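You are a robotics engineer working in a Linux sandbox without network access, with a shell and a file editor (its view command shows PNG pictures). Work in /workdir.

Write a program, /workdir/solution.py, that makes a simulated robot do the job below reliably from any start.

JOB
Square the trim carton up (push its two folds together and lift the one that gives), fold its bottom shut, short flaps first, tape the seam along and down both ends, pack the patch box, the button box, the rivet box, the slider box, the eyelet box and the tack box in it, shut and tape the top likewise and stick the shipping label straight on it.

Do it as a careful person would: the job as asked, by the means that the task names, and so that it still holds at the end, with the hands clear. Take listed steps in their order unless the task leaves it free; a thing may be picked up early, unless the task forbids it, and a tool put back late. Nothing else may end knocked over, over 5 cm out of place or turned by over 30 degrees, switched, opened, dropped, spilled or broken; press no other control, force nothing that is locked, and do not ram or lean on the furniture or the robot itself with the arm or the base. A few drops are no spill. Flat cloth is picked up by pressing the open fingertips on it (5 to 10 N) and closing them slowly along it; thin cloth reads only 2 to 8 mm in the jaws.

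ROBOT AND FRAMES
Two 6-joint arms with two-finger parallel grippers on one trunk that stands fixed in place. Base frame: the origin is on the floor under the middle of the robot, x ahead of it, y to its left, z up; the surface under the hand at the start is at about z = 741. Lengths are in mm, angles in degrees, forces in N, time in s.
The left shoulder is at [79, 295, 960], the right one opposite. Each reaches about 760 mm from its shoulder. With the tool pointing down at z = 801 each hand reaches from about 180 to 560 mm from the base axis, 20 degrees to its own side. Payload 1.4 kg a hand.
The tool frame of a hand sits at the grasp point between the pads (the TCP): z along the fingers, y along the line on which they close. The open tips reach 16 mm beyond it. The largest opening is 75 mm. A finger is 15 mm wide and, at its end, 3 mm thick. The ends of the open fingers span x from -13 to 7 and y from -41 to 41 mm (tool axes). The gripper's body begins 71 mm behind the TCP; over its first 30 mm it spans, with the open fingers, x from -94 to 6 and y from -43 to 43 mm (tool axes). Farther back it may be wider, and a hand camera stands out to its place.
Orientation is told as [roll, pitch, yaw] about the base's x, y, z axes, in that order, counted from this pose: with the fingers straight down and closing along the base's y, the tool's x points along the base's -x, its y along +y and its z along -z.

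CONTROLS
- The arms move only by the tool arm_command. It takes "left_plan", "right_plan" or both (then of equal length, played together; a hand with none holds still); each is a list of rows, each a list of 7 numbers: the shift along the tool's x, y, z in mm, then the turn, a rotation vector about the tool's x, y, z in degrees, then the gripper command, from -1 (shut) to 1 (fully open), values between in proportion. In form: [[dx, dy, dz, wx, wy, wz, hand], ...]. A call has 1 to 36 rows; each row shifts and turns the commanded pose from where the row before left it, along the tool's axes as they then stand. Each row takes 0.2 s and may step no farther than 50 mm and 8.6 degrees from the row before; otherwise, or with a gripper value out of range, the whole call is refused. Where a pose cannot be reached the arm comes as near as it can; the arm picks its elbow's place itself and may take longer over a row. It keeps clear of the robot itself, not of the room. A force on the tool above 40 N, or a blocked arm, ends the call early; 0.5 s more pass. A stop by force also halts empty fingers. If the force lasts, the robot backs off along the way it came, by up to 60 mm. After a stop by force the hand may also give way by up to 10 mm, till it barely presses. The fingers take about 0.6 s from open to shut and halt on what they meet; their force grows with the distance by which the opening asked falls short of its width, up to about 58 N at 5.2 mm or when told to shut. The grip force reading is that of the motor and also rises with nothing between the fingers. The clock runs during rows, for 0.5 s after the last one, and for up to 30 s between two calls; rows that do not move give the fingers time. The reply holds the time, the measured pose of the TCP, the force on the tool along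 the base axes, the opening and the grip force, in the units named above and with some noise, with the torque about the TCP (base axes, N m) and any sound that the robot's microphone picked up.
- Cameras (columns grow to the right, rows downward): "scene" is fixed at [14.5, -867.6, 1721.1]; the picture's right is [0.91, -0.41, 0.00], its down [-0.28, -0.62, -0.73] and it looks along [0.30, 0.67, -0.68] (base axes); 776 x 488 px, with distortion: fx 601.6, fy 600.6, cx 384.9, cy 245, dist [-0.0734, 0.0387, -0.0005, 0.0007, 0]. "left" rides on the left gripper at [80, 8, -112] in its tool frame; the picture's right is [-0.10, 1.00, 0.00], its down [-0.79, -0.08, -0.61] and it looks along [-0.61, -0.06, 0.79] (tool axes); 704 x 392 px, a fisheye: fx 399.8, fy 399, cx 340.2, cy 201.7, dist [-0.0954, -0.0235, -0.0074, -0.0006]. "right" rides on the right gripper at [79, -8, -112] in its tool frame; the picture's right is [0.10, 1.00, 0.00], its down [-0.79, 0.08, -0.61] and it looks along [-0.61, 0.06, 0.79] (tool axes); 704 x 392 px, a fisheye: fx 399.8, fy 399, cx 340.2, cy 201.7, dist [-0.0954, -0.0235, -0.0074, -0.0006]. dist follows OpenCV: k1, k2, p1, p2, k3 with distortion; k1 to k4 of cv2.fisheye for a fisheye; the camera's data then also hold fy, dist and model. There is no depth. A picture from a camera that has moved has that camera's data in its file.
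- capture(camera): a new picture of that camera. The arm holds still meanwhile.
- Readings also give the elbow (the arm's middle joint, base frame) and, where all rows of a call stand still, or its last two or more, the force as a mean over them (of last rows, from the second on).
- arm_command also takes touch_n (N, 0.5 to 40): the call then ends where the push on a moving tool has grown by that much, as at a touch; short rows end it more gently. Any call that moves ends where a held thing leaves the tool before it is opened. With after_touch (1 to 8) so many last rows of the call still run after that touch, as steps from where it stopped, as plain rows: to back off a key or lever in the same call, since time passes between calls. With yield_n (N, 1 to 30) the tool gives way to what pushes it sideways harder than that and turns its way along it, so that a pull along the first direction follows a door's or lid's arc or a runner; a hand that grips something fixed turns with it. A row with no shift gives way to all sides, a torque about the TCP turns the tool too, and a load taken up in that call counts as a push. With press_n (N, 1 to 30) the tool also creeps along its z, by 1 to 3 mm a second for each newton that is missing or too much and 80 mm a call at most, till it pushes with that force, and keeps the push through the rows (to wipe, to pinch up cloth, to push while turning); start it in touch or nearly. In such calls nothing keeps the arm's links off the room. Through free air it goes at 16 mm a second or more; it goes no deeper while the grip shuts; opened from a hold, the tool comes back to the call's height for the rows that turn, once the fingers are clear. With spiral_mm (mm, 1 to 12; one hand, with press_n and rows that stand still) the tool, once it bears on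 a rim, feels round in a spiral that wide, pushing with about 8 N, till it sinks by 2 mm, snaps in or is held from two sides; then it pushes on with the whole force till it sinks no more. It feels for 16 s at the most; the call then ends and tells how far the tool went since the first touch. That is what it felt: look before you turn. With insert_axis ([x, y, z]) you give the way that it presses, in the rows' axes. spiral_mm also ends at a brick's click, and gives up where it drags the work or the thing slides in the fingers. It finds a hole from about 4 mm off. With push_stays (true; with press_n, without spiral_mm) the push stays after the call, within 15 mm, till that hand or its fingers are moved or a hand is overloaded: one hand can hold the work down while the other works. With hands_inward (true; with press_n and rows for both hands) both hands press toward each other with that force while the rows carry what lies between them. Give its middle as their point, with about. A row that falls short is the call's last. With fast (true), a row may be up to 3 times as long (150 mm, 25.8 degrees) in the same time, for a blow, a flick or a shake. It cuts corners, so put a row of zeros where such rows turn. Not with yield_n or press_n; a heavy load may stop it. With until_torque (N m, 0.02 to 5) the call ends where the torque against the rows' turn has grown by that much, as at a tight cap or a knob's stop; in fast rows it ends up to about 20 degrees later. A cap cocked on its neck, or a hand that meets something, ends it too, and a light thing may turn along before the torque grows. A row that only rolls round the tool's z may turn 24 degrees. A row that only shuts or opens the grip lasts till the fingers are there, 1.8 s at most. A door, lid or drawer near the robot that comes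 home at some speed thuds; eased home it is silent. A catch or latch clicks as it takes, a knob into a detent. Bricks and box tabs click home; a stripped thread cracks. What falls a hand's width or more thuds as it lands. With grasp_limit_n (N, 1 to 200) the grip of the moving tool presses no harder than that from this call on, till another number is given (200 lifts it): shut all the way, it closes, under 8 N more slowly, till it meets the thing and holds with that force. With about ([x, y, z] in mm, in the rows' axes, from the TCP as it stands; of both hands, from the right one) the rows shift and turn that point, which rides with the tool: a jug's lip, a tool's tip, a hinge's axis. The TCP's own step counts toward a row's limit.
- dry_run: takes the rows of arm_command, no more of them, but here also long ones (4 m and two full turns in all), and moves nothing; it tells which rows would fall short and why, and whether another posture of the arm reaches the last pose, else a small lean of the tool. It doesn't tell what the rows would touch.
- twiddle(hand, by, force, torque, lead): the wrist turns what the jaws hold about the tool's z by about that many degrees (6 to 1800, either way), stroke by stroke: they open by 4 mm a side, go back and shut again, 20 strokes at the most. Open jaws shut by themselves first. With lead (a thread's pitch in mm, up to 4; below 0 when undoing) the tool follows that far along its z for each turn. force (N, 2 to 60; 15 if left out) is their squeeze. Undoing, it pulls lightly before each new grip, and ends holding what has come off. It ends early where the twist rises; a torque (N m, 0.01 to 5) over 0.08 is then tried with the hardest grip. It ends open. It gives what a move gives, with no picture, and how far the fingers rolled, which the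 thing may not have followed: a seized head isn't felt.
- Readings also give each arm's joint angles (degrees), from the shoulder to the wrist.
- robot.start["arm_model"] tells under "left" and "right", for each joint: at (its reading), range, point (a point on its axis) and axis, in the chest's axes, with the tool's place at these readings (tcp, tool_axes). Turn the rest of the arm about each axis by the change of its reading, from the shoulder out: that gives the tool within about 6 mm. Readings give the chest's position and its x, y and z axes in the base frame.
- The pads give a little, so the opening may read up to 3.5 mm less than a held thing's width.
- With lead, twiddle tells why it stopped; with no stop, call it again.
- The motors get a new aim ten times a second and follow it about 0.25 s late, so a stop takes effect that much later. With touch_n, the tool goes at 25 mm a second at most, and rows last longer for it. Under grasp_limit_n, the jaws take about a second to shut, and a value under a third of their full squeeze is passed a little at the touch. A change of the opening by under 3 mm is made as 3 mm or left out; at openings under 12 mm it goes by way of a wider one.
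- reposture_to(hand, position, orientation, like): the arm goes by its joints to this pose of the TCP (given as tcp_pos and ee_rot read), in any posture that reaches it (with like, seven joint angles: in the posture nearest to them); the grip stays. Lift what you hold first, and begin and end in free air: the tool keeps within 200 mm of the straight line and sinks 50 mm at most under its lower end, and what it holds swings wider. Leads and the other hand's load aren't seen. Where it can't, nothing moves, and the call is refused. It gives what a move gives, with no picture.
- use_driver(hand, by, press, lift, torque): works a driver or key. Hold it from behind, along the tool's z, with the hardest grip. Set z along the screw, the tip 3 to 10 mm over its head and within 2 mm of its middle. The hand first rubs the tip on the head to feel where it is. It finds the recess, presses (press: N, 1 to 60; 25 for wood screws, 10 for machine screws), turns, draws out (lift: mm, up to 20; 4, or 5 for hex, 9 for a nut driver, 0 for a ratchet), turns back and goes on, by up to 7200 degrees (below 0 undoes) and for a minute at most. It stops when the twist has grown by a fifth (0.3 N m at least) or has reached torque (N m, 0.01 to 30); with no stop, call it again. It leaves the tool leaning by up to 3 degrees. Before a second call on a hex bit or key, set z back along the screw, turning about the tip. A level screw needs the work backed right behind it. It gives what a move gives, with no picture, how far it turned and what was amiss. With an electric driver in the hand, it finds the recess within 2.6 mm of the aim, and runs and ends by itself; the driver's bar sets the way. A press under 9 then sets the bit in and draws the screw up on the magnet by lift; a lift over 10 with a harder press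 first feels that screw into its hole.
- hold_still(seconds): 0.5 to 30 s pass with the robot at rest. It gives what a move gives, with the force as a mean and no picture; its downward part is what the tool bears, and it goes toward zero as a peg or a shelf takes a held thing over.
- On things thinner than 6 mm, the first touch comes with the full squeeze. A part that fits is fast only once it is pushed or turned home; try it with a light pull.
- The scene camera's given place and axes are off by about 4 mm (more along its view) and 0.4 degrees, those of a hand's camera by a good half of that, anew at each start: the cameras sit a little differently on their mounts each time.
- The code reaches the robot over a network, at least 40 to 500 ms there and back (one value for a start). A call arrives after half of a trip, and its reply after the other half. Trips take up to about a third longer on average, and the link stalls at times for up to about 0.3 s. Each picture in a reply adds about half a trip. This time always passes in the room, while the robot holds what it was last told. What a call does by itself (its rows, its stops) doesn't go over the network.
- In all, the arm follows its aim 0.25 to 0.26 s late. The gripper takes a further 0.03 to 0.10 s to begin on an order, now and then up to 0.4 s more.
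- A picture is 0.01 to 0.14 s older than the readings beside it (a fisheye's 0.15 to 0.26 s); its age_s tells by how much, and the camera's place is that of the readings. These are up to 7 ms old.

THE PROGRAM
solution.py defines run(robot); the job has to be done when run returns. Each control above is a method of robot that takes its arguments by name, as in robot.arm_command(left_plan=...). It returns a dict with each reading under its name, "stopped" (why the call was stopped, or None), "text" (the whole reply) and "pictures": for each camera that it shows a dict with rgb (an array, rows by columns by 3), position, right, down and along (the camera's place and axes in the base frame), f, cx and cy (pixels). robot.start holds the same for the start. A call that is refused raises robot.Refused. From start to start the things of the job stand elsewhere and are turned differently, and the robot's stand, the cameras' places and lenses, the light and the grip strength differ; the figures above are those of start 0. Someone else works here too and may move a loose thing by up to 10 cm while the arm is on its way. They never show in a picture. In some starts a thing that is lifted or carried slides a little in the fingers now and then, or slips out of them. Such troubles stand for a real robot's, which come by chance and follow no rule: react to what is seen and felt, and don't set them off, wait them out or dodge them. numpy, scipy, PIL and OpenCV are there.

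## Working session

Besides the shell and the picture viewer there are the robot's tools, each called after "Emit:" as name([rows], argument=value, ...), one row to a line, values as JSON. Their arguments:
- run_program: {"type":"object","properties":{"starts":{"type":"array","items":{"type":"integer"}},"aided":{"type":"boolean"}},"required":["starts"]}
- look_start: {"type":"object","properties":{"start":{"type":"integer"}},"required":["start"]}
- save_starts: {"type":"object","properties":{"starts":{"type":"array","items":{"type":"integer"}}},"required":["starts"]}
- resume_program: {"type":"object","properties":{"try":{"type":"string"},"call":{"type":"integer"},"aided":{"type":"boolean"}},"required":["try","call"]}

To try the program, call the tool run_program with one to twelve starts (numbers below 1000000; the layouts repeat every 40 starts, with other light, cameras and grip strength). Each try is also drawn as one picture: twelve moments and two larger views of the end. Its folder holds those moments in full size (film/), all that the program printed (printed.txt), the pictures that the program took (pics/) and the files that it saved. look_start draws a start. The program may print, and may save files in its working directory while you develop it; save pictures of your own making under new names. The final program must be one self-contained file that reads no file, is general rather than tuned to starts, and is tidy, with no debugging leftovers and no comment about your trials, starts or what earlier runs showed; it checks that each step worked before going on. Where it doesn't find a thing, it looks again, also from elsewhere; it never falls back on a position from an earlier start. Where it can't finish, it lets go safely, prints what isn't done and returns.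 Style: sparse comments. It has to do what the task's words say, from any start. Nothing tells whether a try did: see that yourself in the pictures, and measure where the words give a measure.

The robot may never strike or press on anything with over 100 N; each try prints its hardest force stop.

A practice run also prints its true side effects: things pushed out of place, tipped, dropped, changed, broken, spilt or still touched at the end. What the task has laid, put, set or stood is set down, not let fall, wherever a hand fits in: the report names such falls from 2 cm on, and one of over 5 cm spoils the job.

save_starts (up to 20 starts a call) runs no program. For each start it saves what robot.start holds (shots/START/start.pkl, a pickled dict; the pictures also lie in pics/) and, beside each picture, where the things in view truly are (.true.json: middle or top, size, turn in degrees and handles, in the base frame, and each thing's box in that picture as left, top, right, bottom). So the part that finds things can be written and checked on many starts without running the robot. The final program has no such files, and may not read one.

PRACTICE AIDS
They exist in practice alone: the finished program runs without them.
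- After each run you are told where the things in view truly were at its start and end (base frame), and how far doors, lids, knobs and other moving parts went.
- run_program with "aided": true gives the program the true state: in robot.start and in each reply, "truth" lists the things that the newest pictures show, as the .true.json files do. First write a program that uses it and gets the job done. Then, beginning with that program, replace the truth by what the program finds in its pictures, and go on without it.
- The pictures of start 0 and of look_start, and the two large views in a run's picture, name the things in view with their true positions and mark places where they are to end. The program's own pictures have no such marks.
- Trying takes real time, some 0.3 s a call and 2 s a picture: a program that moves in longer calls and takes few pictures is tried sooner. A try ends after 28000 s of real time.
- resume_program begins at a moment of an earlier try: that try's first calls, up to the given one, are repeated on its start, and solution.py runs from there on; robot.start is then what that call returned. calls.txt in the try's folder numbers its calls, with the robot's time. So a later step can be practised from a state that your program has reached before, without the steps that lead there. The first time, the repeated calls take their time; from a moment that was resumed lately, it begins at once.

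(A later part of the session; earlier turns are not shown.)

```bash
cd /workdir && cp devlib.py old/devlib_081.py && cp mk.py old/mk_081.py && python3 - <<'EOF'
d=open('devlib.py').read()
def between(s,a,z,b):
    i=s.index(a); j=s.index(z,i+1); return s[:i]+b+s[j:]
d=d.replace('(d, a.error, a.weight, a.load, a.room, a.slack, a.holds)','(d, a.error, a.weight, a.load, a.room, a.slack, a.holds, a.gain)')
d=d.replace('*more = pickle.loads(base64.b64decode(text)); a.holds.update(*more);','a.holds, a.gain = pickle.loads(base64.b64decode(text));')
d=between(d,'def play(job','_picture = Arms','''def play(job, first, last=99):
    for k, (what, step) in enumerate(steps(job)):
        if first <= k <= last:
            t = _time.time()
            try: trouble = carry_out(job, step)
            except Exception as e:
                if REC.mock: raise
                print("CRASH #%d" % REC.n, repr(e), where(e)); return False
            if trouble:
                print("FAILED #%d %s: %s" % (REC.n, what, trouble)); return False
            REC.write(step=k)
            print("== %d %s: call %d, t=%.0f (real %.0f)" % (k, what, REC.n, job.arms.last["time_s"], _time.time() - t))
    return True
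def where(e):
    return ">".join("%s:%d" % (f.name, f.lineno) for f in traceback.extract_tb(e.__traceback__)[1:])
''')
d=between(d,'def keep(kind','def seen(views)','''def dump(kind, views, *args):
    if REC.mock: return
    vs = [{**vars(v), "rgb": cv2.imencode(".png", v.rgb)[1]} for v in views]
    args = [("Carton", vars(x)) if isinstance(x, Carton) else x for x in args]
    pickle.dump((kind, [{k: x for k, x in v.items() if k in ("rgb","p","R","f","c","k","fish","h","w","side","joints","mount","robot","truth","n","gain")} for v in vs], args), open("see_%03d_%s.pkl" % (REC.n, kind), "wb"))
''')
d=between(d,'def note(text','SPY = False','''def against(text, found, T):
    if not found: return " NONE"
    if found is True: return " in the carton"
    if isinstance(found, Carton):
        K = true_carton(T, found) if T else None
        return " " + show(found) + (" e %s %.1f sh %.0f fl %s" % (I(found.centre - K.centre), found.yaw - K.yaw, found.shear - K.shear, I((found.flaps - K.flaps)[:4])) if K else "")
    out = " %s %.0f" % (I(found[0]), heading(found[1][:, 0])) + (" h%d" % (2 * found[2][2]) if len(found) > 2 else "")
    name = "red tape gun" if text.startswith("gun") else "shipping label" if text.startswith("label") else " ".join(text.split()[:2])
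    t = T.get(name)
    if t:
        c = V(*t["handles"][0]) + rz(t["yaw"]) @ EX * 65 if "gun" in name else V(*t["centre"])
        out += " e %s %.1f tilt %s" % (I((found[0] - c) @ found[1]), wrap(heading(found[1][:, 0]) - t["yaw"] - 90 * ("label" in name), 180), t.get("tilt"))
    return out
SUPPORT = []
def note(text, job=None, *frame, roller=None, cams=(), clamp=None, keep=None, found=0, check=None, error=None):
    if not text: return
    if text.startswith("   support"): SUPPORT.append(text.split()[-1]); return
    if error:
        if REC.mock: raise error
        text += " %s %s" % (error, where(error))
    if keep: dump(*keep)
    if not isinstance(found, int) or found is True: text += against(text, found, seen(keep[1]) if keep else REC.truth if "found" in text else REC.cur)
    if check:
        T = seen(check); text += " table %d %d %d" % (job.table.near, job.table.left, job.table.right)
        for n, f in [("carton", job.carton), ("gun", job.gun), ("label", job.label), *job.boxes.items()]: text += "\\n     " + n + against(n, f, T)
    elif job and not REC.mock:
        a = job.arms; C = job.carton
        if frame:
            pivot, right = frame
            for s in SIDES: pt = TIP if s == "left" or a.grip[s] < 0 else Squaring.PUSHER; P = a.point(s, pt) - pivot; F = a.force(s, pt); text += " | %s u%d h%d F %d,%d" % (s[0], P @ right, P[2], F @ right, F[2])
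        if clamp:
            for s in SIDES: text += " | %s %s F %s" % (s[0], I(a.point(s, TIP)), I(a.force(s, TIP)))
        if roller is not None:
            text += " at %s F %s w %.1f" % (I((a.point("right", roller) - C.top()) @ C.R), I(a.force("right", roller) @ C.R), a.width("right")); G = a.pose("right")[1] @ job.gun_held[1]; text += " lean %.0f" % np.degrees(np.arctan2(-G[:, 0] @ C.seam, -G[2, 0]))
        if SPY:
            for c in cams: dump("note", [a.picture(c)], text, C, job.gun_held)
            a.picture("scene")
        K = (SPY or text == "packed") and REC.cur and true_carton(REC.cur, C)
        if K:
            text += "  >" + show(K)
            if text.startswith("packed"): text += "".join("\\n     %s %s %s" % (n, I((V(*t["centre"]) - K.centre) @ K.R), t["tilt"]) for n, t in REC.cur.items() if n in BOXES and norm((V(*t["centre"]) - K.centre)[:2]) < 120)
    if SUPPORT: text += " sup " + " ".join(SUPPORT); SUPPORT.clear()
    print("#%d" % REC.n, text)
''')
i=d.index('class TrueTable'); j=d.index('MODEL = {')
d=d[:i]+d[j:]
i=d.index('CAL = {'); j=d.index('def inspect'); d=d[:i]+d[j:]
d=d.replace('keep("inspect"','dump("inspect"').replace('a.travel(**{s: WATCH})','a.travel(**{s: WATCH[0]})')
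d=d.replace('''        if "job" in RESUME: thaw(job, RESUME["job"])
        else: a.error, a.weight, a.load, _ = pickle.loads(base64.b64decode(RESUME["mem"]))["_arms"]
''','''        thaw(job, RESUME["job"])
''')
open('devlib.py','w').write(d)
open('stubs.py','w').write('''
def _lay(views):
    return int(np.argmin(np.linalg.norm(V(*LAYOUT["label"]) - seen(views)["shipping label"]["centre"][:2], axis=1)))
def _table(self, views):
    k = _lay(views); self.left, self.right, self.near = LAYOUT["edge"][k], LAYOUT["edge"][k] - 1340, LAYOUT["near"][k]
Table.__init__ = _table
def find_leaflet(views):
    k = _lay(views); slope, half = turn(EY, -56.5), V(155, 211, 0)
    return block(V(LAYOUT["foot"][k], LAYOUT["edge"][k] - 600, TABLE) + slope @ V(half[0], 0, -70), half + V(10, 4, 73), slope)
def white_balance(views): return np.ones(3)
def fit_errors(kin, views): return {s: np.zeros(15) for s in SIDES}
def fit_carton(views, guess, loose=(), wide=False): return level(guess)
def find_flat_carton(views):
    t = seen(views).get("trim carton") or {"centre": [415, -97, 743], "yaw": -113}; R = lying(t["yaw"] + 90)
    return Carton((0, 0, 0), R, 2).rested(V(*t["centre"]) - R[:, 0] * SHORT, R)
def find_label(views, table):
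    t = seen(views)["shipping label"]; return V(*t["centre"]), rz(wrap(t["yaw"] + 90, 180) + 180)
def fit_label(view, guess, feeder=False): return guess
def find_gun(views, table):
    T = seen(views); t = T.get("red tape gun")
    if t is None: t = {"yaw": -5, "handles": [[T["shipping label"]["centre"][0] * 0.6 + 70, max(-670, T["shipping label"]["centre"][1] - 200), 769]]}
    G = rz(t["yaw"]); return V(*t["handles"][0]) + G @ V(65, 0, 0), G
def fit_gun(view, guess): return guess
def find_box(views, name, table, others, tipped):
    t = seen(views)[name]; return box_at((0, 0, BOXES[name] / 2), t["centre"][:2], t["yaw"])
def fit_box(view, name, guess, share=0): return guess
def in_carton(*a): return True
def showing(*a): return []
''')
m=open('mk.py').read()
m=m.replace('''"\\nRESUME = %r\\nSTUBS = %r\\n" % (R, not os.environ.get("SEE"))''','''"\\nRESUME = %r\\n" % (R,)''')
i=m.index('M["fit_errors"] = '); j=m.index('ZONE = []')
m=m[:i]+'exec(open("/workdir/stubs.py").read(), M)\n'+m[j:]
open('mk.py','w').write(m)
t=open('tmp/ts.py').read().replace("_d.index('class TrueTable')","_d.index('MODEL = {')"); open('tmp/ts.py','w').write(t)
EOF
cd tmp && export OMP_NUM_THREADS=1 OPENBLAS_NUM_THREADS=1 && time python3 ts.py plcgb
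```

```text
0: table near 223 left 512 (560) right -772    46,89,898leaflet 690,-1,741 0 (685)   carton at 475,-134 6 e 0,2,-1 0.4 31,0,598   label e 1,3,0 -1.1 43,86,290   gun e 4,1,0 2.3 36,82,212
  pat -3,-1 2 33,27,347| but -2,0 -1 25,33,364| riv -1,0 1 28,28,217| sli -1,0 0 33,75,295| eye -3,2 -2 20,33,376| tac -4,3 0 20,48,355|
1: table near 178 left 567 (677) right -722    40,89,840leaflet 652,105,741 -6 (660)   carton at 333,-103 -7 e 0,1,-1 0.2 32,0,341   label e 3,2,0 -0.0 39,97,312   gun e 1,5,0 1.0 27,74,287
  pat 0,0 -1 28,21,346| but -1,0 -0 24,34,363| riv -1,0 0 33,22,222| sli -3,0 1 30,48,352| eye 0,0 -0 26,39,336| tac -4,-2 1 16,36,386|
2: table near 273 left 562 (569) right -722    46,90,861leaflet 724,96,741 -2 (730)   carton at 460,-62 5 e 0,0,-1 0.2 34,0,604   label e 2,1,0 0.0 41,95,281   gun e 0,4,0 1.0 23,67,283
  pat -1,0 1 25,48,329| but -2,-1 0 27,46,324| riv -1,-1 1 26,20,272| sli -3,0 0 28,55,372| eye -4,2 2 24,38,370| tac -1,-1 1 25,40,336|
3: table near 268 left 467 (472) right -822    39,83,909leaflet 698,-132,741 11 (680)   carton at 466,-166 3 e -1,0,-1 0.4 36,0,528   label e -4,5,0 -1.9 38,78,321   gun e 1,2,0 2.0 30,80,269
  pat -8,2 -1 19,11,332| but -1,-1 -1 27,6,353| riv -1,0 1 21,38,336| sli -1,1 -0 27,59,319| eye -3,1 1 22,38,372| tac -4,3 -1 14,21,288|
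4: table near 223 left 417 (425) right -872    41,81,934leaflet 686,-115,741 3 (660)   carton at 388,-240 3 e 1,1,-1 0.4 39,0,340   label e 0,1,0 1.3 40,82,231   gun e 2,3,0 2.0 28,63,217
  pat 0,1 -0 35,48,258| but 0,1 1 33,23,376| riv 1,1 1 33,38,247| sli -8,-2 -1 18,36,341| eye -5,2 1 23,38,329| tac -1,0 1 25,25,366|
5: table near 328 left 607 (655) right -677    47,91,790leaflet 770,167,741 0 (770)   carton at 469,-15 2 e 0,-1,-1 0.3 32,0,661   label e 2,0,0 -0.5 40,95,324   gun e 1,0,0 1.3 32,89,214
  pat -9,-14 -2 34,14,348| but -2,-7 -1 35,16,346| riv 0,-2 2 28,25,240| sli -1,-3 1 31,67,326| eye -4,-5 3 33,36,341| tac -6,3 0 17,35,364|
6: table near 223 left 462 (533) right -827    42,86,1001leaflet 660,-118,741 4 (690)   carton at 429,-164 -23 e 0,-2,-1 0.2 29,0,464   label e 1,-3,0 0.1 36,92,234   gun e -2,1,0 0.3 28,86,264
  pat -1,1 1 27,31,368| but 0,-2 -1 25,40,343| riv 0,0 -1 23,48,342| sli 0,2 -2 28,30,272| eye -4,-3 -0 26,28,377| tac -5,2 1 13,19,370|
7: table near 223 left 512 (518) right -777    41,91,874leaflet 688,90,741 -1 (690)   carton at 402,-119 -2 e 0,0,-1 0.3 35,0,426   label e 2,1,0 -0.3 37,91,257   gun e 1,3,0 1.3 27,78,300
  pat -4,0 3 21,32,367| but 0,0 -1 30,29,301| riv -4,3 1 12,30,356| sli -3,0 1 25,53,331| eye -5,-1 -2 18,28,362| tac 0,0 1 23,30,276|
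8: table near 178 left 512 (504) right -777    39,88,940leaflet 652,-49,741 6 (630)   carton at 334,-139 4 e 1,1,-1 0.1 34,0,329   label e 1,-1,0 -0.2 38,95,177   gun e 2,2,0 1.7 31,81,287
  pat 0,0 -0 25,34,364| but 0,2 -3 25,37,242| riv -2,0 3 26,34,335| sli 1,-1 -1 30,39,299| eye 2,1 -1 27,18,325| tac -2,-1 -2 26,44,328|
9: table near 198 left 562 (598) right -722    37,91,888leaflet 640,40,741 -7 (640)   carton at 347,-97 -14 e -1,0,-1 0.2 31,0,399   label e -2,2,0 -0.1 44,90,283   gun e 0,1,0 1.3 29,87,196
  pat -2,-4 3 35,22,334| but -1,0 -0 29,16,227| riv -1,-2 0 24,47,327| sli 0,-1 0 36,65,283| eye -1,1 -0 25,20,326| tac -6,-2 -2 10,34,362|
10: table near 223 left 512 (562) right -772    43,84,976leaflet 694,-40,741 3 (700)   carton at 442,-116 -9 e 1,0,-1 0.3 31,0,517   label e 3,1,0 -0.6 36,90,301   gun e -1,3,0 1.0 25,78,236
  pat 0,0 1 26,19,255| but -4,2 -2 19,26,361| riv -3,0 2 26,40,358| sli -2,1 0 22,38,381| eye 0,-2 -0 32,21,342| tac -1,1 -0 20,44,368|
12: table near 223 left 462 (457) right -832    40,86,952leaflet 675,-106,741 -2 (675)   carton at 471,-170 7 e 1,-2,-1 0.1 31,0,565   label e 2,-3,0 -0.7 38,93,239   gun None 34,86,199
  pat -1,-2 -1 22,27,366| but 0,-2 1 22,31,297| riv 1,-2 2 31,36,271| sli 0,-2 0 19,44,278| eye -2,-3 1 27,35,381| tac -3,-1 1 18,34,355|
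13: table near 268 left 612 (612) right -677    40,85,945leaflet 750,30,741 3 (745)   carton at 428,-37 8 e 0,0,-1 0.2 35,0,543   label e 0,1,0 -0.4 44,93,256   gun e -1,1,0 1.3 32,67,220
  pat 0,0 -0 30,46,319| but -5,2 1 8,14,358| riv -6,1 0 21,13,367| sli 1,-1 -1 36,48,188| eye -5,-8 -5 22,16,389| tac -6,-7 5 23,15,319|
14: table near 178 left 467 (497) right -827    42,88,934leaflet 632,-72,741 -4 (615)   carton at 335,-168 12 e 0,2,-1 0.1 30,0,282   label e 4,1,0 -0.0 35,95,149   gun e 3,2,0 2.3 25,79,241
  pat -3,0 1 25,32,356| but -1,0 -0 27,37,348| riv -1,1 -0 24,46,296| sli -1,-2 1 27,33,339| eye -4,1 1 18,39,391| tac -2,0 -0 20,41,317|
18: table near 173 left 562 (587) right -722    41,91,910leaflet 646,40,741 0 (655)   carton at 317,-45 3 e 0,-3,-1 0.6 24,0,334   label e 2,2,0 0.0 37,93,252   gun e 3,3,0 1.7 29,82,262
  pat -4,1 3 18,27,336| but -3,-1 -0 30,26,234| riv -2,-1 1 26,53,330| sli -2,0 4 28,16,301| eye -6,-2 0 26,46,332| tac -5,1 -1 10,41,369|
real	2m31.055s
user	4m41.476s
sys	0m1.588s
```

```bash
cd /workdir && python3 - <<'EOF'
d=open('devlib.py').read()
d=d.replace("LAYOUT = dict(edge=[560,677,569,472,425,655,533,518,504,598,562,554,457,612,497,432,482,500,587,475],","LAYOUT = dict(near=[223,178,273,268,223,328,223,223,178,198,223,178,223,268,178,220,220,220,173,220], edge=[512,567,562,467,417,607,462,512,512,562,512,512,462,612,467,417,467,467,562,467],")
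open('devlib.py','w').write(d)
EOF
time ./allmock.sh "0 4 5 11"; ./report.sh "0 4 5 11" 12; tail -30 tmp/mock_0.txt
```

```text
-- 0: mock ok, 1147 s (cpu 19)  sh5 [400.  -95.  746.8] 0 room 22
[400.  -95.  746.8] 0 room 22 [22 22][7 5][24  6][26 26][28 30][14 14][10 11][16  7][27 25][21 21]
! #257 r:load-carton3=-12
! #259 r:load-carton7=-11
! #261 r:load-carton7=-12
! #263 r:load-carton5=-12
! #264 r:load-carton5=-10 r:load-carton6=-12
! #265 r:load-carton6=-12
! #266 r:load-carton6=-12 r:load-carton5=-10
! #267 r:load-carton1=-12 r:load-carton5=-12 r:load-carton6=-12
! #273 r:load-carton1=-10
! #274 r:load-carton1=-10
! #275 r:load-carton1=-12
! #276 r:load-carton1=-12
-- 4: mock ok, 1184 s (cpu 19)  sh7 [400.  -95.  746.8] 0 room 22
[400.  -95.  746.8] 0 room 22 [22 22][7 5][24  6][26 26][28 30][14 14][10 11][16  7][27 25][21 21]
! #82 l:load-boxes0=0
! #141 l:body-boxes1=6
! #270 r:load-carton3=-12
! #272 r:load-carton7=-11
! #274 r:load-carton7=-12
! #276 r:load-carton5=-12
! #277 r:load-carton5=-10 r:load-carton6=-12
! #278 r:load-carton6=-12
! #279 r:load-carton6=-12 r:load-carton5=-10
! #280 r:load-carton1=-12 r:load-carton5=-12 r:load-carton6=-12
! #286 r:load-carton1=-10
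! #287 r:load-carton1=-10
-- 5: mock ok, 1108 s (cpu 16)  sh3 [ 400.  -125.   746.8] -5 room 22
[ 400.  -125.   746.8] -5 room 22 [19 18][7 5][24  5][26 26][28 30][14 14][10 11][16  7][27 25][21 21]
! #1 l:joint=5
! #216 r:load-carton3=-12
! #218 r:load-carton7=-11
! #220 r:load-carton7=-12
! #222 r:load-carton5=-12
! #223 r:load-carton5=-10 r:load-carton6=-12
! #224 r:load-carton6=-12
! #225 r:load-carton6=-12 r:load-carton5=-10
! #226 r:load-carton1=-12 r:load-carton5=-12 r:load-carton6=-12
! #232 r:load-carton1=-10
! #233 r:load-carton1=-10
! #234 r:load-carton1=-12
-- 11: mock ok, 1106 s (cpu 18)  sh3 [ 310.  -110.   746.8] 0 room 22
[ 310.  -110.   746.8] 0 room 22 [28 28][7 5][24  6][26 26][28 30][14 14][10 11][16 -2][27 25][21 21]
! #244 r:load-carton3=-12
! #246 r:load-carton7=-11
! #248 r:load-carton7=-12
! #250 r:load-carton5=-12
! #251 r:load-carton5=-10 r:load-carton6=-12
! #252 r:load-carton6=-12
! #253 r:load-carton6=-12 r:load-carton5=-10
! #254 r:load-carton1=-12 r:load-carton5=-12 r:load-carton6=-12
! #260 r:load-carton1=-10
! #261 r:load-carton1=-10
! #262 r:load-carton1=-12
! #263 r:load-carton1=-12
  KEY #574 heard snap
#574 roll (170, -40, 34)
  KEY #575 heard snap
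  KEY #576 heard snap
  KEY #577 heard snap
#584 gun 355,-495,769 45
#587 watch C 412,-52,794 yaw 52 up 0,0,100 sh 93 fl 90,95,90,95|90,95,90,95 e -63,83,45 46.1 sh -85 fl 0,95,0,0
== 17 tape the top: call 587, t=994 (real 1)
#589 gun 355,-495,769 45
#592 gun 355,-495,769 45
#601 gun 503,-545,769 -5
== 18 put the tape gun back: call 601, t=1014 (real 0)
#601 clamp [16.  7.] ((-1, 0), (-1, 55))
#601 clamp [27. 25.] ((-1, 50), (-1, -45))
#604 carry
#605 carry
#609 watch C 420,-25,794 yaw 38 up 0,0,100 sh 93 fl 90,95,90,95|90,95,90,95 e -55,110,45 32.1 sh -85 fl 0,95,0,0
#609 clamp [21. 21.] ((-1, 0), (-1, 30))
#612 carry
#613 carry
#617 watch C 420,0,794 yaw -15 up 0,0,100 sh 93 fl 90,95,90,95|90,95,90,95 e -55,135,45 -20.9 sh -85 fl 0,95,0,0
#620 label 613,-339,815 157 e 0,0,0 0.0 tilt 0
#634 label 381,10,846 -105 e -277,-314,32 -82.0 tilt 0
#643 label 381,10,846 -105 e -277,-314,32 -82.0 tilt 0
== 19 lay the label on: call 643, t=1097 (real 2)
#645 label 381,10,846 -105 e -277,-314,32 -82.0 tilt 0
#655 label 381,10,846 -105 e -277,-314,32 -82.0 tilt 0
#658 watch C 420,0,794 yaw -15 up 0,0,100 sh 93 fl 90,95,90,95|90,95,90,95 e -55,135,45 -20.9 sh -85 fl 0,95,0,0
== 20 press the label down: call 658, t=1135 (real 0)

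real	0m37.762s
user	1m12.885s
sys	0m0.174s
```

```bash
cd /workdir && NOMOCK=1 python3 mk.py t1.py && grep -v '^!.*load-carton' tmp/mock_11.txt | grep '^!' | head -20
```

```text
! #332 l:cam-carton5=8
! #334 l:cam-carton5=6
! #335 l:cam-carton5=6
! #336 l:cam-carton5=6
! #351 l:cam-carton5=7
! #352 l:cam-carton5=5 l:arm-carton7=-1
! #353 l:cam-carton5=5 l:arm-carton7=-1
! #354 l:cam-carton5=5 l:arm-carton7=-1
! #370 l:cam-carton5=6
! #371 l:cam-carton5=6
! #372 l:cam-carton5=5
! #387 l:cam-carton5=5
! #388 l:cam-carton5=5
! #389 l:cam-carton5=5
! #535 r:wrist-fixed2=7
! #536 r:wrist-fixed2=7
! #537 r:wrist-fixed2=7
! #538 r:wrist-fixed2=8
! #540 r:cam-fixed0=3
! #608 guard:finger/finger=2
```

Emit:
run_program(starts=[7,11,15,16], aided=true)

```text
start 7: the program ran to its end; ended at 543 s after 262 calls; force stops 0; side effects: none; picture: runs/082_start7/film.png
truly, at the start (base frame, mm): trim carton middle [406.0, -35.0, 743.0], turned -93.0 degrees; patch box middle [633.0, 15.0, 759.0], turned -124.0 degrees; trim carton inside top [361.0, -33.0, 829.0], turned -93.0 degrees; button box middle [359.0, 185.0, 757.0], turned 148.0 degrees; rivet box middle [633.0, 206.0, 755.0], turned -108.0 degrees; slider box middle [594.0, 301.0, 755.0], turned -48.0 degrees; eyelet box middle [635.0, -131.0, 754.0], turned 81.0 degrees; tack box middle [361.0, 346.0, 754.0], turned 72.0 degrees; shipping label middle [516.0, -414.0, 815.0], turned -85.0 degrees; trim carton front bottom flap middle [312.0, -30.0, 743.0], turned to 0.0 degrees (shut 90.0, open 0.0); trim carton left bottom flap middle [318.0, 5.0, 750.0], turned to 0.0 degrees (shut 90.0, open 0.0); trim carton left wall middle [408.0, 1.0, 750.0], turned to 2.0 degrees (shut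 90.0, open 0.0); trim carton back bottom flap middle [305.0, -200.0, 753.0], turned to 0.0 degrees (shut 90.0, open 0.0); trim carton back wall middle [398.0, -204.0, 753.0], turned to 178.0 degrees (shut 90.0, open 0.0); trim carton right bottom flap middle [307.0, -235.0, 746.0], turned to -0.0 degrees (shut 90.0, open 0.0); trim carton right wall middle [397.0, -240.0, 746.0], turned to 2.0 degrees (shut 90.0, open 0.0)
truly, at the end (base frame, mm): trim carton middle [287.0, -7.0, 877.0], turned -88.0 degrees; patch box middle [308.0, 458.0, 758.0], turned -3.0 degrees; trim carton inside top [374.0, -4.0, 922.0], turned -88.0 degrees; button box middle [412.0, 443.0, 757.0], turned -74.0 degrees; rivet box middle [471.0, 361.0, 755.0], turned -30.0 degrees; slider box middle [594.0, 301.0, 755.0], turned -48.0 degrees; eyelet box middle [635.0, -131.0, 754.0], turned 81.0 degrees; tack box middle [361.0, 346.0, 754.0], turned 72.0 degrees; shipping label middle [516.0, -414.0, 815.0], turned -85.0 degrees; red tape gun middle [503.0, -584.0, 769.0], turned 5.0 degrees; label feeder middle [577.0, -408.0, 777.0], turned -85.0 degrees; folded small jeans middle [353.0, 878.0, 779.0], turned -179.0 degrees; folded small jeans middle [359.0, 869.0, 753.0], turned 179.0 degrees; barb box middle [508.0, 835.0, 753.0], turned -94.0 degrees
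truly, parts that move: trim carton front bottom flap turns from 90 (shut) to 0 (open) degrees: 0 at the start, 0 to 0 on the way, 0 at the end; trim carton left bottom flap turns from 90 (shut) to 0 (open) degrees: 0 at the start, 0 to 0 on the way, -0 at the end; trim carton left wall turns from 90 (shut) to 0 (open) degrees: 2 at the start, 2 to 135 on the way, 87.3 at the end; trim carton back bottom flap turns from 90 (shut) to 0 (open) degrees: 0 at the start, 0 to 0 on the way, 0 at the end; trim carton back wall turns from 90 (shut) to 0 (open) degrees: 178 at the start, 45 to 178 on the way, 92.7 at the end; trim carton right bottom flap turns from 90 (shut) to 0 (open) degrees: -0 at the start, -0 to -0 on the way, -0 at the end; trim carton right wall turns from 90 (shut) to 0 (open) degrees: 2 at the start, 2 to 135 on the way, 87.3 at the end; trim carton front top flap turns from 90 (shut) to 0 (open) degrees: 0 at the start, 0 to 0 on the way, 0 at the end

start 11: the program ran to its end; ended at 516 s after 282 calls; force stops 0; side effects: none; picture: runs/082_start11/film.png
truly, at the start (base frame, mm): trim carton middle [402.0, -32.0, 743.0], turned -105.0 degrees; patch box middle [488.0, 307.0, 758.0], turned -25.0 degrees; trim carton inside top [359.0, -20.0, 829.0], turned -105.0 degrees; button box middle [503.0, 174.0, 757.0], turned 166.0 degrees; rivet box middle [293.0, 221.0, 755.0], turned 5.0 degrees; slider box middle [390.0, 196.0, 755.0], turned 25.0 degrees; eyelet box middle [403.0, 330.0, 754.0], turned 102.0 degrees; tack box middle [289.0, 366.0, 754.0], turned 159.0 degrees; shipping label middle [449.0, -405.0, 815.0], turned -88.0 degrees; trim carton front bottom flap middle [312.0, -7.0, 743.0], turned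 to 0.0 degrees (shut 90.0, open 0.0); trim carton left bottom flap middle [324.0, 25.0, 750.0], turned to 0.0 degrees (shut 90.0, open 0.0); trim carton back bottom flap middle [268.0, -172.0, 753.0], turned to 0.0 degrees (shut 90.0, open 0.0); trim carton left wall middle [411.0, 2.0, 750.0], turned to 2.0 degrees (shut 90.0, open 0.0); trim carton right bottom flap middle [262.0, -206.0, 746.0], turned to -0.0 degrees (shut 90.0, open 0.0); trim carton back wall middle [358.0, -196.0, 753.0], turned to 178.0 degrees (shut 90.0, open 0.0); trim carton right wall middle [349.0, -230.0, 746.0], turned to 2.0 degrees (shut 90.0, open 0.0)
truly, at the end (base frame, mm): trim carton middle [287.0, -12.0, 877.0], turned -91.0 degrees; patch box middle [488.0, 307.0, 758.0], turned -25.0 degrees; trim carton inside top [373.0, -13.0, 922.0], turned -91.0 degrees; button box middle [512.0, 400.0, 757.0], turned -88.0 degrees; rivet box middle [413.0, 442.0, 755.0], turned -45.0 degrees; slider box middle [309.0, 460.0, 755.0], turned 15.0 degrees; eyelet box middle [403.0, 330.0, 754.0], turned 102.0 degrees; tack box middle [289.0, 366.0, 754.0], turned 159.0 degrees; shipping label middle [449.0, -405.0, 815.0], turned -88.0 degrees; red tape gun middle [352.0, -559.0, 769.0], turned 1.0 degrees; label feeder middle [510.0, -403.0, 777.0], turned -88.0 degrees; folded small jeans middle [303.0, 878.0, 779.0], turned -179.0 degrees; folded small jeans middle [309.0, 869.0, 753.0], turned 179.0 degrees; barb box middle [458.0, 835.0, 753.0], turned -94.0 degrees
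truly, parts that move: trim carton front bottom flap turns from 90 (shut) to 0 (open) degrees: 0 at the start, 0 to 0.2 on the way, 0.2 at the end; trim carton left bottom flap turns from 90 (shut) to 0 (open) degrees: 0 at the start, 0 to 0 on the way, 0 at the end; trim carton back bottom flap turns from 90 (shut) to 0 (open) degrees: 0 at the start, 0 to 0 on the way, -0 at the end; trim carton left wall turns from 90 (shut) to 0 (open) degrees: 2 at the start, 2 to 135 on the way, 91.1 at the end; trim carton right bottom flap turns from 90 (shut) to 0 (open) degrees: -0 at the start, -0 to -0 on the way, -0 at the end; trim carton back wall turns from 90 (shut) to 0 (open) degrees: 178 at the start, 45 to 178 on the way, 88.9 at the end; trim carton right wall turns from 90 (shut) to 0 (open) degrees: 2 at the start, 2 to 135 on the way, 91.1 at the end; trim carton front top flap turns from 90 (shut) to 0 (open) degrees: 0 at the start, 0 to 0.3 on the way, 0.3 at the end

start 15: the program ran to its end; ended at 567 s after 292 calls; force stops 0; side effects: none; picture: runs/082_start15/film.png
truly, at the start (base frame, mm): trim carton middle [383.0, -143.0, 743.0], turned -97.0 degrees; patch box middle [408.0, 67.0, 758.0], turned 130.0 degrees; trim carton inside top [338.0, -138.0, 829.0], turned -97.0 degrees; button box middle [364.0, 294.0, 757.0], turned -103.0 degrees; rivet box middle [553.0, 278.0, 755.0], turned 169.0 degrees; slider box middle [357.0, 181.0, 755.0], turned -97.0 degrees; eyelet box middle [567.0, 108.0, 754.0], turned 56.0 degrees; tack box middle [284.0, 94.0, 754.0], turned 168.0 degrees; shipping label middle [540.0, -513.0, 815.0], turned -80.0 degrees; trim carton left bottom flap middle [297.0, -98.0, 750.0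], turned to 0.0 degrees (shut 90.0, open 0.0); trim carton front bottom flap middle [289.0, -132.0, 743.0], turned to 0.0 degrees (shut 90.0, open 0.0); trim carton left wall middle [387.0, -108.0, 750.0], turned to 2.0 degrees (shut 90.0, open 0.0); trim carton back bottom flap middle [270.0, -301.0, 753.0], turned to 0.0 degrees (shut 90.0, open 0.0); trim carton left top flap middle [476.0, -118.0, 750.0], turned to 0.0 degrees (shut 90.0, open 0.0); trim carton back wall middle [363.0, -312.0, 753.0], turned to 178.0 degrees (shut 90.0, open 0.0); trim carton front top flap middle [476.0, -154.0, 743.0], turned to 0.0 degrees (shut 90.0, open 0.0)
truly, at the end (base frame, mm): trim carton middle [288.0, -8.0, 877.0], turned -90.0 degrees; patch box middle [554.0, 356.0, 758.0], turned -75.0 degrees; trim carton inside top [375.0, -8.0, 922.0], turned -90.0 degrees; button box middle [373.0, 341.0, 757.0], turned -150.0 degrees; rivet box middle [553.0, 278.0, 755.0], turned 169.0 degrees; slider box middle [270.0, 362.0, 755.0], turned 45.0 degrees; eyelet box middle [431.0, 301.0, 754.0], turned 13.0 degrees; tack box middle [454.0, 360.0, 754.0], turned 150.0 degrees; shipping label middle [540.0, -513.0, 815.0], turned -80.0 degrees; red tape gun middle [381.0, -668.0, 769.0], turned -1.0 degrees; folded small jeans middle [303.0, 778.0, 779.0], turned -179.0 degrees; folded small jeans middle [309.0, 769.0, 753.0], turned 179.0 degrees; label feeder middle [600.0, -503.0, 777.0], turned -80.0 degrees; barb box middle [458.0, 735.0, 753.0], turned -94.0 degrees; tag box middle [458.0, 830.0, 753.0], turned -85.0 degrees
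truly, parts that move: trim carton left bottom flap turns from 90 (shut) to 0 (open) degrees: 0 at the start, 0 to 0 on the way, -0 at the end; trim carton front bottom flap turns from 90 (shut) to 0 (open) degrees: 0 at the start, 0 to 0 on the way, 0 at the end; trim carton left wall turns from 90 (shut) to 0 (open) degrees: 2 at the start, 2 to 135 on the way, 88.5 at the end; trim carton back bottom flap turns from 90 (shut) to 0 (open) degrees: 0 at the start, 0 to 0 on the way, 0 at the end; trim carton left top flap turns from 90 (shut) to 0 (open) degrees: 0 at the start, 0 to 0 on the way, -0 at the end; trim carton back wall turns from 90 (shut) to 0 (open) degrees: 178 at the start, 45 to 178 on the way, 91.5 at the end; trim carton front top flap turns from 90 (shut) to 0 (open) degrees: 0 at the start, 0 to 0 on the way, 0 at the end; trim carton back top flap turns from 90 (shut) to 0 (open) degrees: 0 at the start, 0 to 0 on the way, -0 at the end

start 16: the program ran to its end; ended at 524 s after 281 calls; force stops 0; side effects: none; picture: runs/082_start16/film.png
truly, at the start (base frame, mm): trim carton middle [473.0, -79.0, 743.0], turned -96.0 degrees; patch box middle [466.0, 305.0, 758.0], turned 75.0 degrees; trim carton inside top [429.0, -74.0, 829.0], turned -96.0 degrees; button box middle [418.0, 174.0, 757.0], turned 18.0 degrees; rivet box middle [643.0, 286.0, 755.0], turned 24.0 degrees; slider box middle [363.0, 290.0, 755.0], turned 139.0 degrees; eyelet box middle [525.0, 117.0, 754.0], turned -33.0 degrees; tack box middle [300.0, 173.0, 754.0], turned -152.0 degrees; shipping label middle [483.0, -465.0, 815.0], turned -88.0 degrees; trim carton front bottom flap middle [380.0, -69.0, 743.0], turned to 0.0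 degrees (shut 90.0, open 0.0); trim carton left bottom flap middle [387.0, -34.0, 750.0], turned to 0.0 degrees (shut 90.0, open 0.0); trim carton back bottom flap middle [362.0, -238.0, 753.0], turned to 0.0 degrees (shut 90.0, open 0.0); trim carton left wall middle [477.0, -44.0, 750.0], turned to 2.0 degrees (shut 90.0, open 0.0); trim carton back wall middle [455.0, -248.0, 753.0], turned to 178.0 degrees (shut 90.0, open 0.0); trim carton left top flap middle [566.0, -53.0, 750.0], turned to 0.0 degrees (shut 90.0, open 0.0); trim carton front top flap middle [566.0, -89.0, 743.0], turned to 0.0 degrees (shut 90.0, open 0.0)
truly, at the end (base frame, mm): trim carton middle [288.0, -8.0, 877.0], turned -89.0 degrees; patch box middle [466.0, 305.0, 758.0], turned 75.0 degrees; trim carton inside top [374.0, -7.0, 922.0], turned -89.0 degrees; button box middle [527.0, 384.0, 757.0], turned -75.0 degrees; rivet box middle [643.0, 286.0, 755.0], turned 24.0 degrees; slider box middle [350.0, 322.0, 755.0], turned -135.0 degrees; eyelet box middle [290.0, 401.0, 754.0], turned -1.0 degrees; tack box middle [414.0, 402.0, 754.0], turned -136.0 degrees; shipping label middle [483.0, -465.0, 815.0], turned -88.0 degrees; red tape gun middle [411.0, -624.0, 769.0], turned 0.0 degrees; label feeder middle [544.0, -462.0, 777.0], turned -88.0 degrees
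truly, parts that move: trim carton front bottom flap turns from 90 (shut) to 0 (open) degrees: 0 at the start, 0 to 0 on the way, 0 at the end; trim carton left bottom flap turns from 90 (shut) to 0 (open) degrees: 0 at the start, 0 to 0 on the way, 0 at the end; trim carton back bottom flap turns from 90 (shut) to 0 (open) degrees: 0 at the start, 0 to 0 on the way, 0 at the end; trim carton left wall turns from 90 (shut) to 0 (open) degrees: 2 at the start, 2 to 135 on the way, 88.4 at the end; trim carton back wall turns from 90 (shut) to 0 (open) degrees: 178 at the start, 45 to 178 on the way, 91.6 at the end; trim carton left top flap turns from 90 (shut) to 0 (open) degrees: 0 at the start, 0 to 0.3 on the way, 0.3 at the end; trim carton front top flap turns from 90 (shut) to 0 (open) degrees: 0 at the start, 0 to 0.6 on the way, 0.6 at the end; trim carton back top flap turns from 90 (shut) to 0 (open) degrees: 0 at the start, 0 to 0 on the way, 0 at the end
```

```bash
cd /workdir; grep -v -E "both|drag|carry$" runs/082_start7/log.txt | cut -c1-220 | tail -60; for s in 11 15 16; do grep -E "TROUBLE|FAILED|CRASH" runs/082_start$s/log.txt | cut -c1-200 | head -8; done
```

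```text
#63 rivet box 451,299,753 164 h30 e 0,1,-2 0.2 tilt 0 sup 24,79,50
#66 rivet box 453,299,752 164 h30 e -2,0,-3 0.1 tilt 0 sup 25,79,51
#69 grasped rivet box (1, -1, 0, 0) w 41.7
#75 rivet box 472,359,752 150 h30 e -2,1,-3 0.1 tilt 0 sup 24,84,51
#75 shift patch box left (0, 1, 35, 0) from [628.3  14.5] to [310. 460.] room 28
#77 patch box 635,13,753 57 h36 e 0,-3,-6 0.9 tilt 1 sup 32,53,54
#77 eyelet box 635,-134,747 81 h28 e -3,0,-7 0.0 tilt 0 sup 30,65,55
#81 patch box 637,14,752 57 h36 e 1,-4,-7 1.4 tilt 1 sup 36,60,44
#84 grasped patch box (0, 1, 35, 0) w 67.5
#90 patch box 309,459,757 174 h36 e 0,-1,-1 -2.6 tilt 0 sup 37,57,53
#90 flat carton from [ 401.8 -119.5  746.8] -2 to [ 385.  -110.   746.8] 0 room 24
== 1 make room for the carton: call 90, t=178 (real 112)
#90 flat carton from [ 401.8 -119.5  746.8] -2 to [ 385.  -110.   746.8] 0 room 24
#111 watch C 411,-69,809 yaw -4 up 0,-100,0 sh 49 fl 0,0,0,0|0,0,0,0 e -1,0,1 -0.3 sh 1 fl 0,0,0,0 sup 34,0,68
#121 over | l u-366 h70 F 0,0 | r u-86 h99 F 0,-10
#126 watch C 412,-4,830 yaw -5 up 0,-100,0 sh 87 fl 0,0,0,0|0,0,0,0 e 1,1,0 -0.4 sh -0 fl 0,0,0,0 sup 26,0,79
== 2 square the carton up: call 126, t=260 (real 101)
#126 clamp [20. 21.] ((-1, 55), (-1, 50))
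#129 carry | l 425,122,855 F 4,-13,-3 | r 415,-135,860 F -1,8,1
#130 carry | l 438,112,845 F 3,-12,-3 | r 438,-145,841 F -1,9,1
#134 watch C 436,-14,830 yaw 1 up 0,-100,0 sh 85 fl 0,0,0,0|0,0,0,0 e 0,1,0 -0.5 sh -0 fl 0,0,0,0 sup 28,0,84
#134 clamp [10.  8.] ((-1, 65), (-1, 70))
#137 carry | l 402,115,921 F -1,-8,2 | r 406,-140,922 F -1,8,2
#138 carry | l 383,119,888 F 0,-10,-1 | r 383,-135,892 F 0,9,-1
#142 watch C 375,-8,878 yaw 2 up 0,0,100 sh 87 fl 0,0,0,0|0,0,0,0 e 1,0,0 -0.0 sh -0 fl 0,0,0,0 sup 21,0,93
== 3 stand it bottom up: call 142, t=308 (real 54)
#144 gun 472,-604,769 4 e -4,1,0 -0.9 tilt 0 sup 33,91,51
#147 gun NONE sup 31,33,47
#147 TROUBLE the tape gun is not where it was ready_gun:1761>move_gun:1755>take_gun:1715>see_gun:1702
#152 watch C 374,-8,878 yaw 2 up 0,0,100 sh 87 fl 0,0,0,0|0,0,0,0 e 0,1,0 -0.0 sh -0 fl 0,0,0,0 sup 22,0,92
#161 search tape gun
#163 gun 473,-602,769 4 e -3,3,0 -0.6 tilt 0 sup 27,98,176 33,97,50
#166 gun NONE sup 30,32,47
#166 TROUBLE the tape gun is not where it was ready_gun:1761>move_gun:1755>take_gun:1715>see_gun:1702
#171 watch C 374,-7,878 yaw 2 up 0,0,100 sh 87 fl 0,0,0,0|0,0,0,0 e -1,1,0 -0.0 sh -0 fl 0,0,0,0 sup 22,0,93
#180 search tape gun
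#182 gun 473,-602,769 3 e -3,2,0 -1.8 tilt 0 sup 27,98,175 29,95,51
#185 gun NONE sup 31,26,49
#185 TROUBLE the tape gun is not where it was ready_gun:1761>move_gun:1755>take_gun:1715>see_gun:1702
#190 watch C 374,-8,878 yaw 2 up 0,0,100 sh 87 fl 0,0,0,0|0,0,0,0 e 0,1,0 -0.0 sh -0 fl 0,0,0,0 sup 20,0,92
#199 search tape gun
#201 gun 472,-603,769 4 e -3,1,0 -0.8 tilt 0 sup 28,98,174 33,97,50
#203 gun NONE sup 29,37,48
#203 TROUBLE the tape gun is not where it was ready_gun:1761>move_gun:1755>take_gun:1715>see_gun:1702
#211 watch C 375,-9,878 yaw 2 up 0,0,100 sh 87 fl 0,0,0,0|0,0,0,0 e 1,0,0 -0.0 sh -0 fl 0,0,0,0 sup 18,0,92 19,0,204
#220 search tape gun
#222 gun 472,-602,769 3 e -3,2,0 -1.8 tilt 0 sup 27,98,175 28,96,50
#225 gun NONE sup 28,35,47
#225 TROUBLE the tape gun is not where it was ready_gun:1761>move_gun:1755>take_gun:1715>see_gun:1702
#230 watch C 375,-7,878 yaw 2 up 0,0,100 sh 87 fl 0,0,0,0|0,0,0,0 e 1,2,0 -0.0 sh -0 fl 0,0,0,0 sup 22,0,92
#239 search tape gun
#241 gun 472,-602,769 3 e -3,2,0 -1.8 tilt 0 sup 27,98,176 30,98,50
#243 gun NONE sup 29,38,47
#243 TROUBLE the tape gun is not where it was ready_gun:1761>move_gun:1755>take_gun:1715>see_gun:1702
#248 watch C 375,-8,878 yaw 2 up 0,0,100 sh 87 fl 0,0,0,0|0,0,0,0 e 0,1,0 -0.0 sh -0 fl 0,0,0,0 sup 21,0,93
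#257 search tape gun
#259 gun 472,-603,769 4 e -3,2,0 -0.8 tilt 0 sup 27,98,176 32,96,50
#262 gun NONE sup 29,35,49
#262 TROUBLE the tape gun is not where it was ready_gun:1761>move_gun:1755>take_gun:1715>see_gun:1702
FAILED #262 get the tape gun ready: the tape gun is not where it was
#53 TROUBLE a held thing slipped out of the fingers make_room:1963>clear_work_area:1958>shift_one:1944>pick:1877>go:410>play:388
#169 TROUBLE the tape gun is not where it was ready_gun:1761>move_gun:1755>take_gun:1715>see_gun:1702
#188 TROUBLE the tape gun is not where it was ready_gun:1761>move_gun:1755>take_gun:1715>see_gun:1702
#207 TROUBLE the tape gun is not where it was ready_gun:1761>move_gun:1755>take_gun:1715>see_gun:1702
#225 TROUBLE the tape gun is not where it was ready_gun:1761>move_gun:1755>take_gun:1715>see_gun:1702
#244 TROUBLE the tape gun is not where it was ready_gun:1761>move_gun:1755>take_gun:1715>see_gun:1702
#263 TROUBLE the tape gun is not where it was ready_gun:1761>move_gun:1755>take_gun:1715>see_gun:1702
#282 TROUBLE the tape gun is not where it was ready_gun:1761>move_gun:1755>take_gun:1715>see_gun:1702
#50 TROUBLE the slider box is not where it was make_room:1963>clear_work_area:1958>shift_one:1944>pick:1875>grasp:1859>see_box:1843
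#180 TROUBLE the tape gun is not where it was ready_gun:1761>move_gun:1755>take_gun:1715>see_gun:1702
#198 TROUBLE the tape gun is not where it was ready_gun:1761>move_gun:1755>take_gun:1715>see_gun:1702
#217 TROUBLE the tape gun is not where it was ready_gun:1761>move_gun:1755>take_gun:1715>see_gun:1702
#236 TROUBLE the tape gun is not where it was ready_gun:1761>move_gun:1755>take_gun:1715>see_gun:1702
#255 TROUBLE the tape gun is not where it was ready_gun:1761>move_gun:1755>take_gun:1715>see_gun:1702
#274 TROUBLE the tape gun is not where it was ready_gun:1761>move_gun:1755>take_gun:1715>see_gun:1702
#292 TROUBLE the tape gun is not where it was ready_gun:1761>move_gun:1755>take_gun:1715>see_gun:1702
#172 TROUBLE the tape gun is not where it was ready_gun:1761>move_gun:1755>take_gun:1715>see_gun:1702
#190 TROUBLE the tape gun is not where it was ready_gun:1761>move_gun:1755>take_gun:1715>see_gun:1702
#209 TROUBLE the tape gun is not where it was ready_gun:1761>move_gun:1755>take_gun:1715>see_gun:1702
#227 TROUBLE the tape gun is not where it was ready_gun:1761>move_gun:1755>take_gun:1715>see_gun:1702
#245 TROUBLE the tape gun is not where it was ready_gun:1761>move_gun:1755>take_gun:1715>see_gun:1702
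#263 TROUBLE the tape gun is not where it was ready_gun:1761>move_gun:1755>take_gun:1715>see_gun:1702
#281 TROUBLE the tape gun is not where it was ready_gun:1761>move_gun:1755>take_gun:1715>see_gun:1702
FAILED #281 get the tape gun ready: the tape gun is not where it was
```

```bash
cd /workdir/tmp && cat v5.py; cat > v9.py <<'EOF'
from lib import *
ims=[]
for n in sys.argv[2:]:
    k,vs,a=load(path(n,sys.argv[1])); ims+= [v.rgb for v in vs[-2:]]
save('m.png',ims,2,0.8)
EOF
python3 v9.py gun 082:7:144 082:7:147
```

```text
from lib import *
def overlay(v,shape,sc=1.3,crop=(slice(0,310),slice(60,650))):
    im=cv2.resize(v.rgb,None,fx=sc,fy=sc,interpolation=cv2.INTER_CUBIC)
    P,L,W=shape.probes(v); uv=(v.project(P)+.5)*sc-.5; e=evidence(v,1,((P-v.p)@v.R)[None],L)[0]
    for u,l,x,w in zip(uv,L,e,W):
        if abs(u).max()<3000 and (l<BINS or x*w<-.3): cv2.circle(im,np.round(u*8).astype(int).tolist(),9,(255,0,255) if l>=BINS else (0,255,255) if x>.12 else (255,0,0),-1,cv2.LINE_AA,3)
    return im[int(crop[0].start*sc):int(crop[0].stop*sc),int(crop[1].start*sc):int(crop[1].stop*sc)]
if __name__=='__main__':
  ims=[]
  for n in sys.argv[1:]:
    k,vs,(g,*_)=load(path(n,'carton')); T=true_carton(seen(vs),g); C=fit_carton(vs,g,() if g.end[2]<.5 else (0,2) if g.flaps[[0,2]].min()>30 else (1,3) if g.flaps[[1,3]].min()>30 else ()); print(show(T),carton_shape(T).scores(vs),'\n',show(C),carton_shape(C).scores(vs))
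    ims+=[overlay(v,carton_shape(C)) for v in vs]
  save('m.png',ims,2,0.8)
```

View /workdir/tmp/m.png

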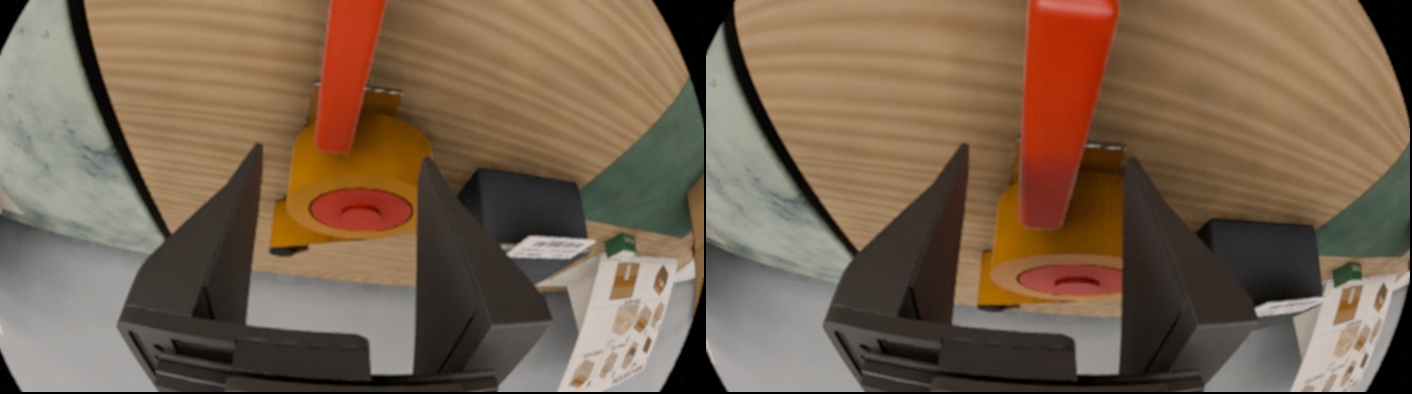

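```bash
cd /workdir/tmp && cat > v10.py <<'EOF'
import lib
from lib import *
from v5 import overlay
ims=[]
for n in sys.argv[1:]:
    k,vs,(g,)=load(path(n,'gun')); S=[]
    def sure(shape,views,*a): S.append(shape); print(n,shape.support(views),shape.centre-g[0],gun_shape(*g).support(views)); return True
    lib.sure=sure
    fit_gun(vs[0],g); ims+=[overlay(vs[0],S[0],1.1),overlay(vs[0],gun_shape(*g),1.1)]
save('m.png',ims,2,0.8)
EOF
python3 v10.py 082:7:144 082:7:147
```

```text
082:7:144 (np.float64(0.3329316624682036), np.float64(0.9146931821797181), np.float64(0.5105008077544426)) [-3.8 -2.5  0. ] (np.float64(0.16528489923820042), np.float64(0.6968743454779774), np.float64(0.5040387722132472))
082:7:147 (np.float64(0.30920886624274196), np.float64(0.3274376422399349), np.float64(0.47495961227786754)) [-4.5  1.   0. ] (np.float64(0.28903469609984705), np.float64(0.2699625559672876), np.float64(0.4894991922455573))
```

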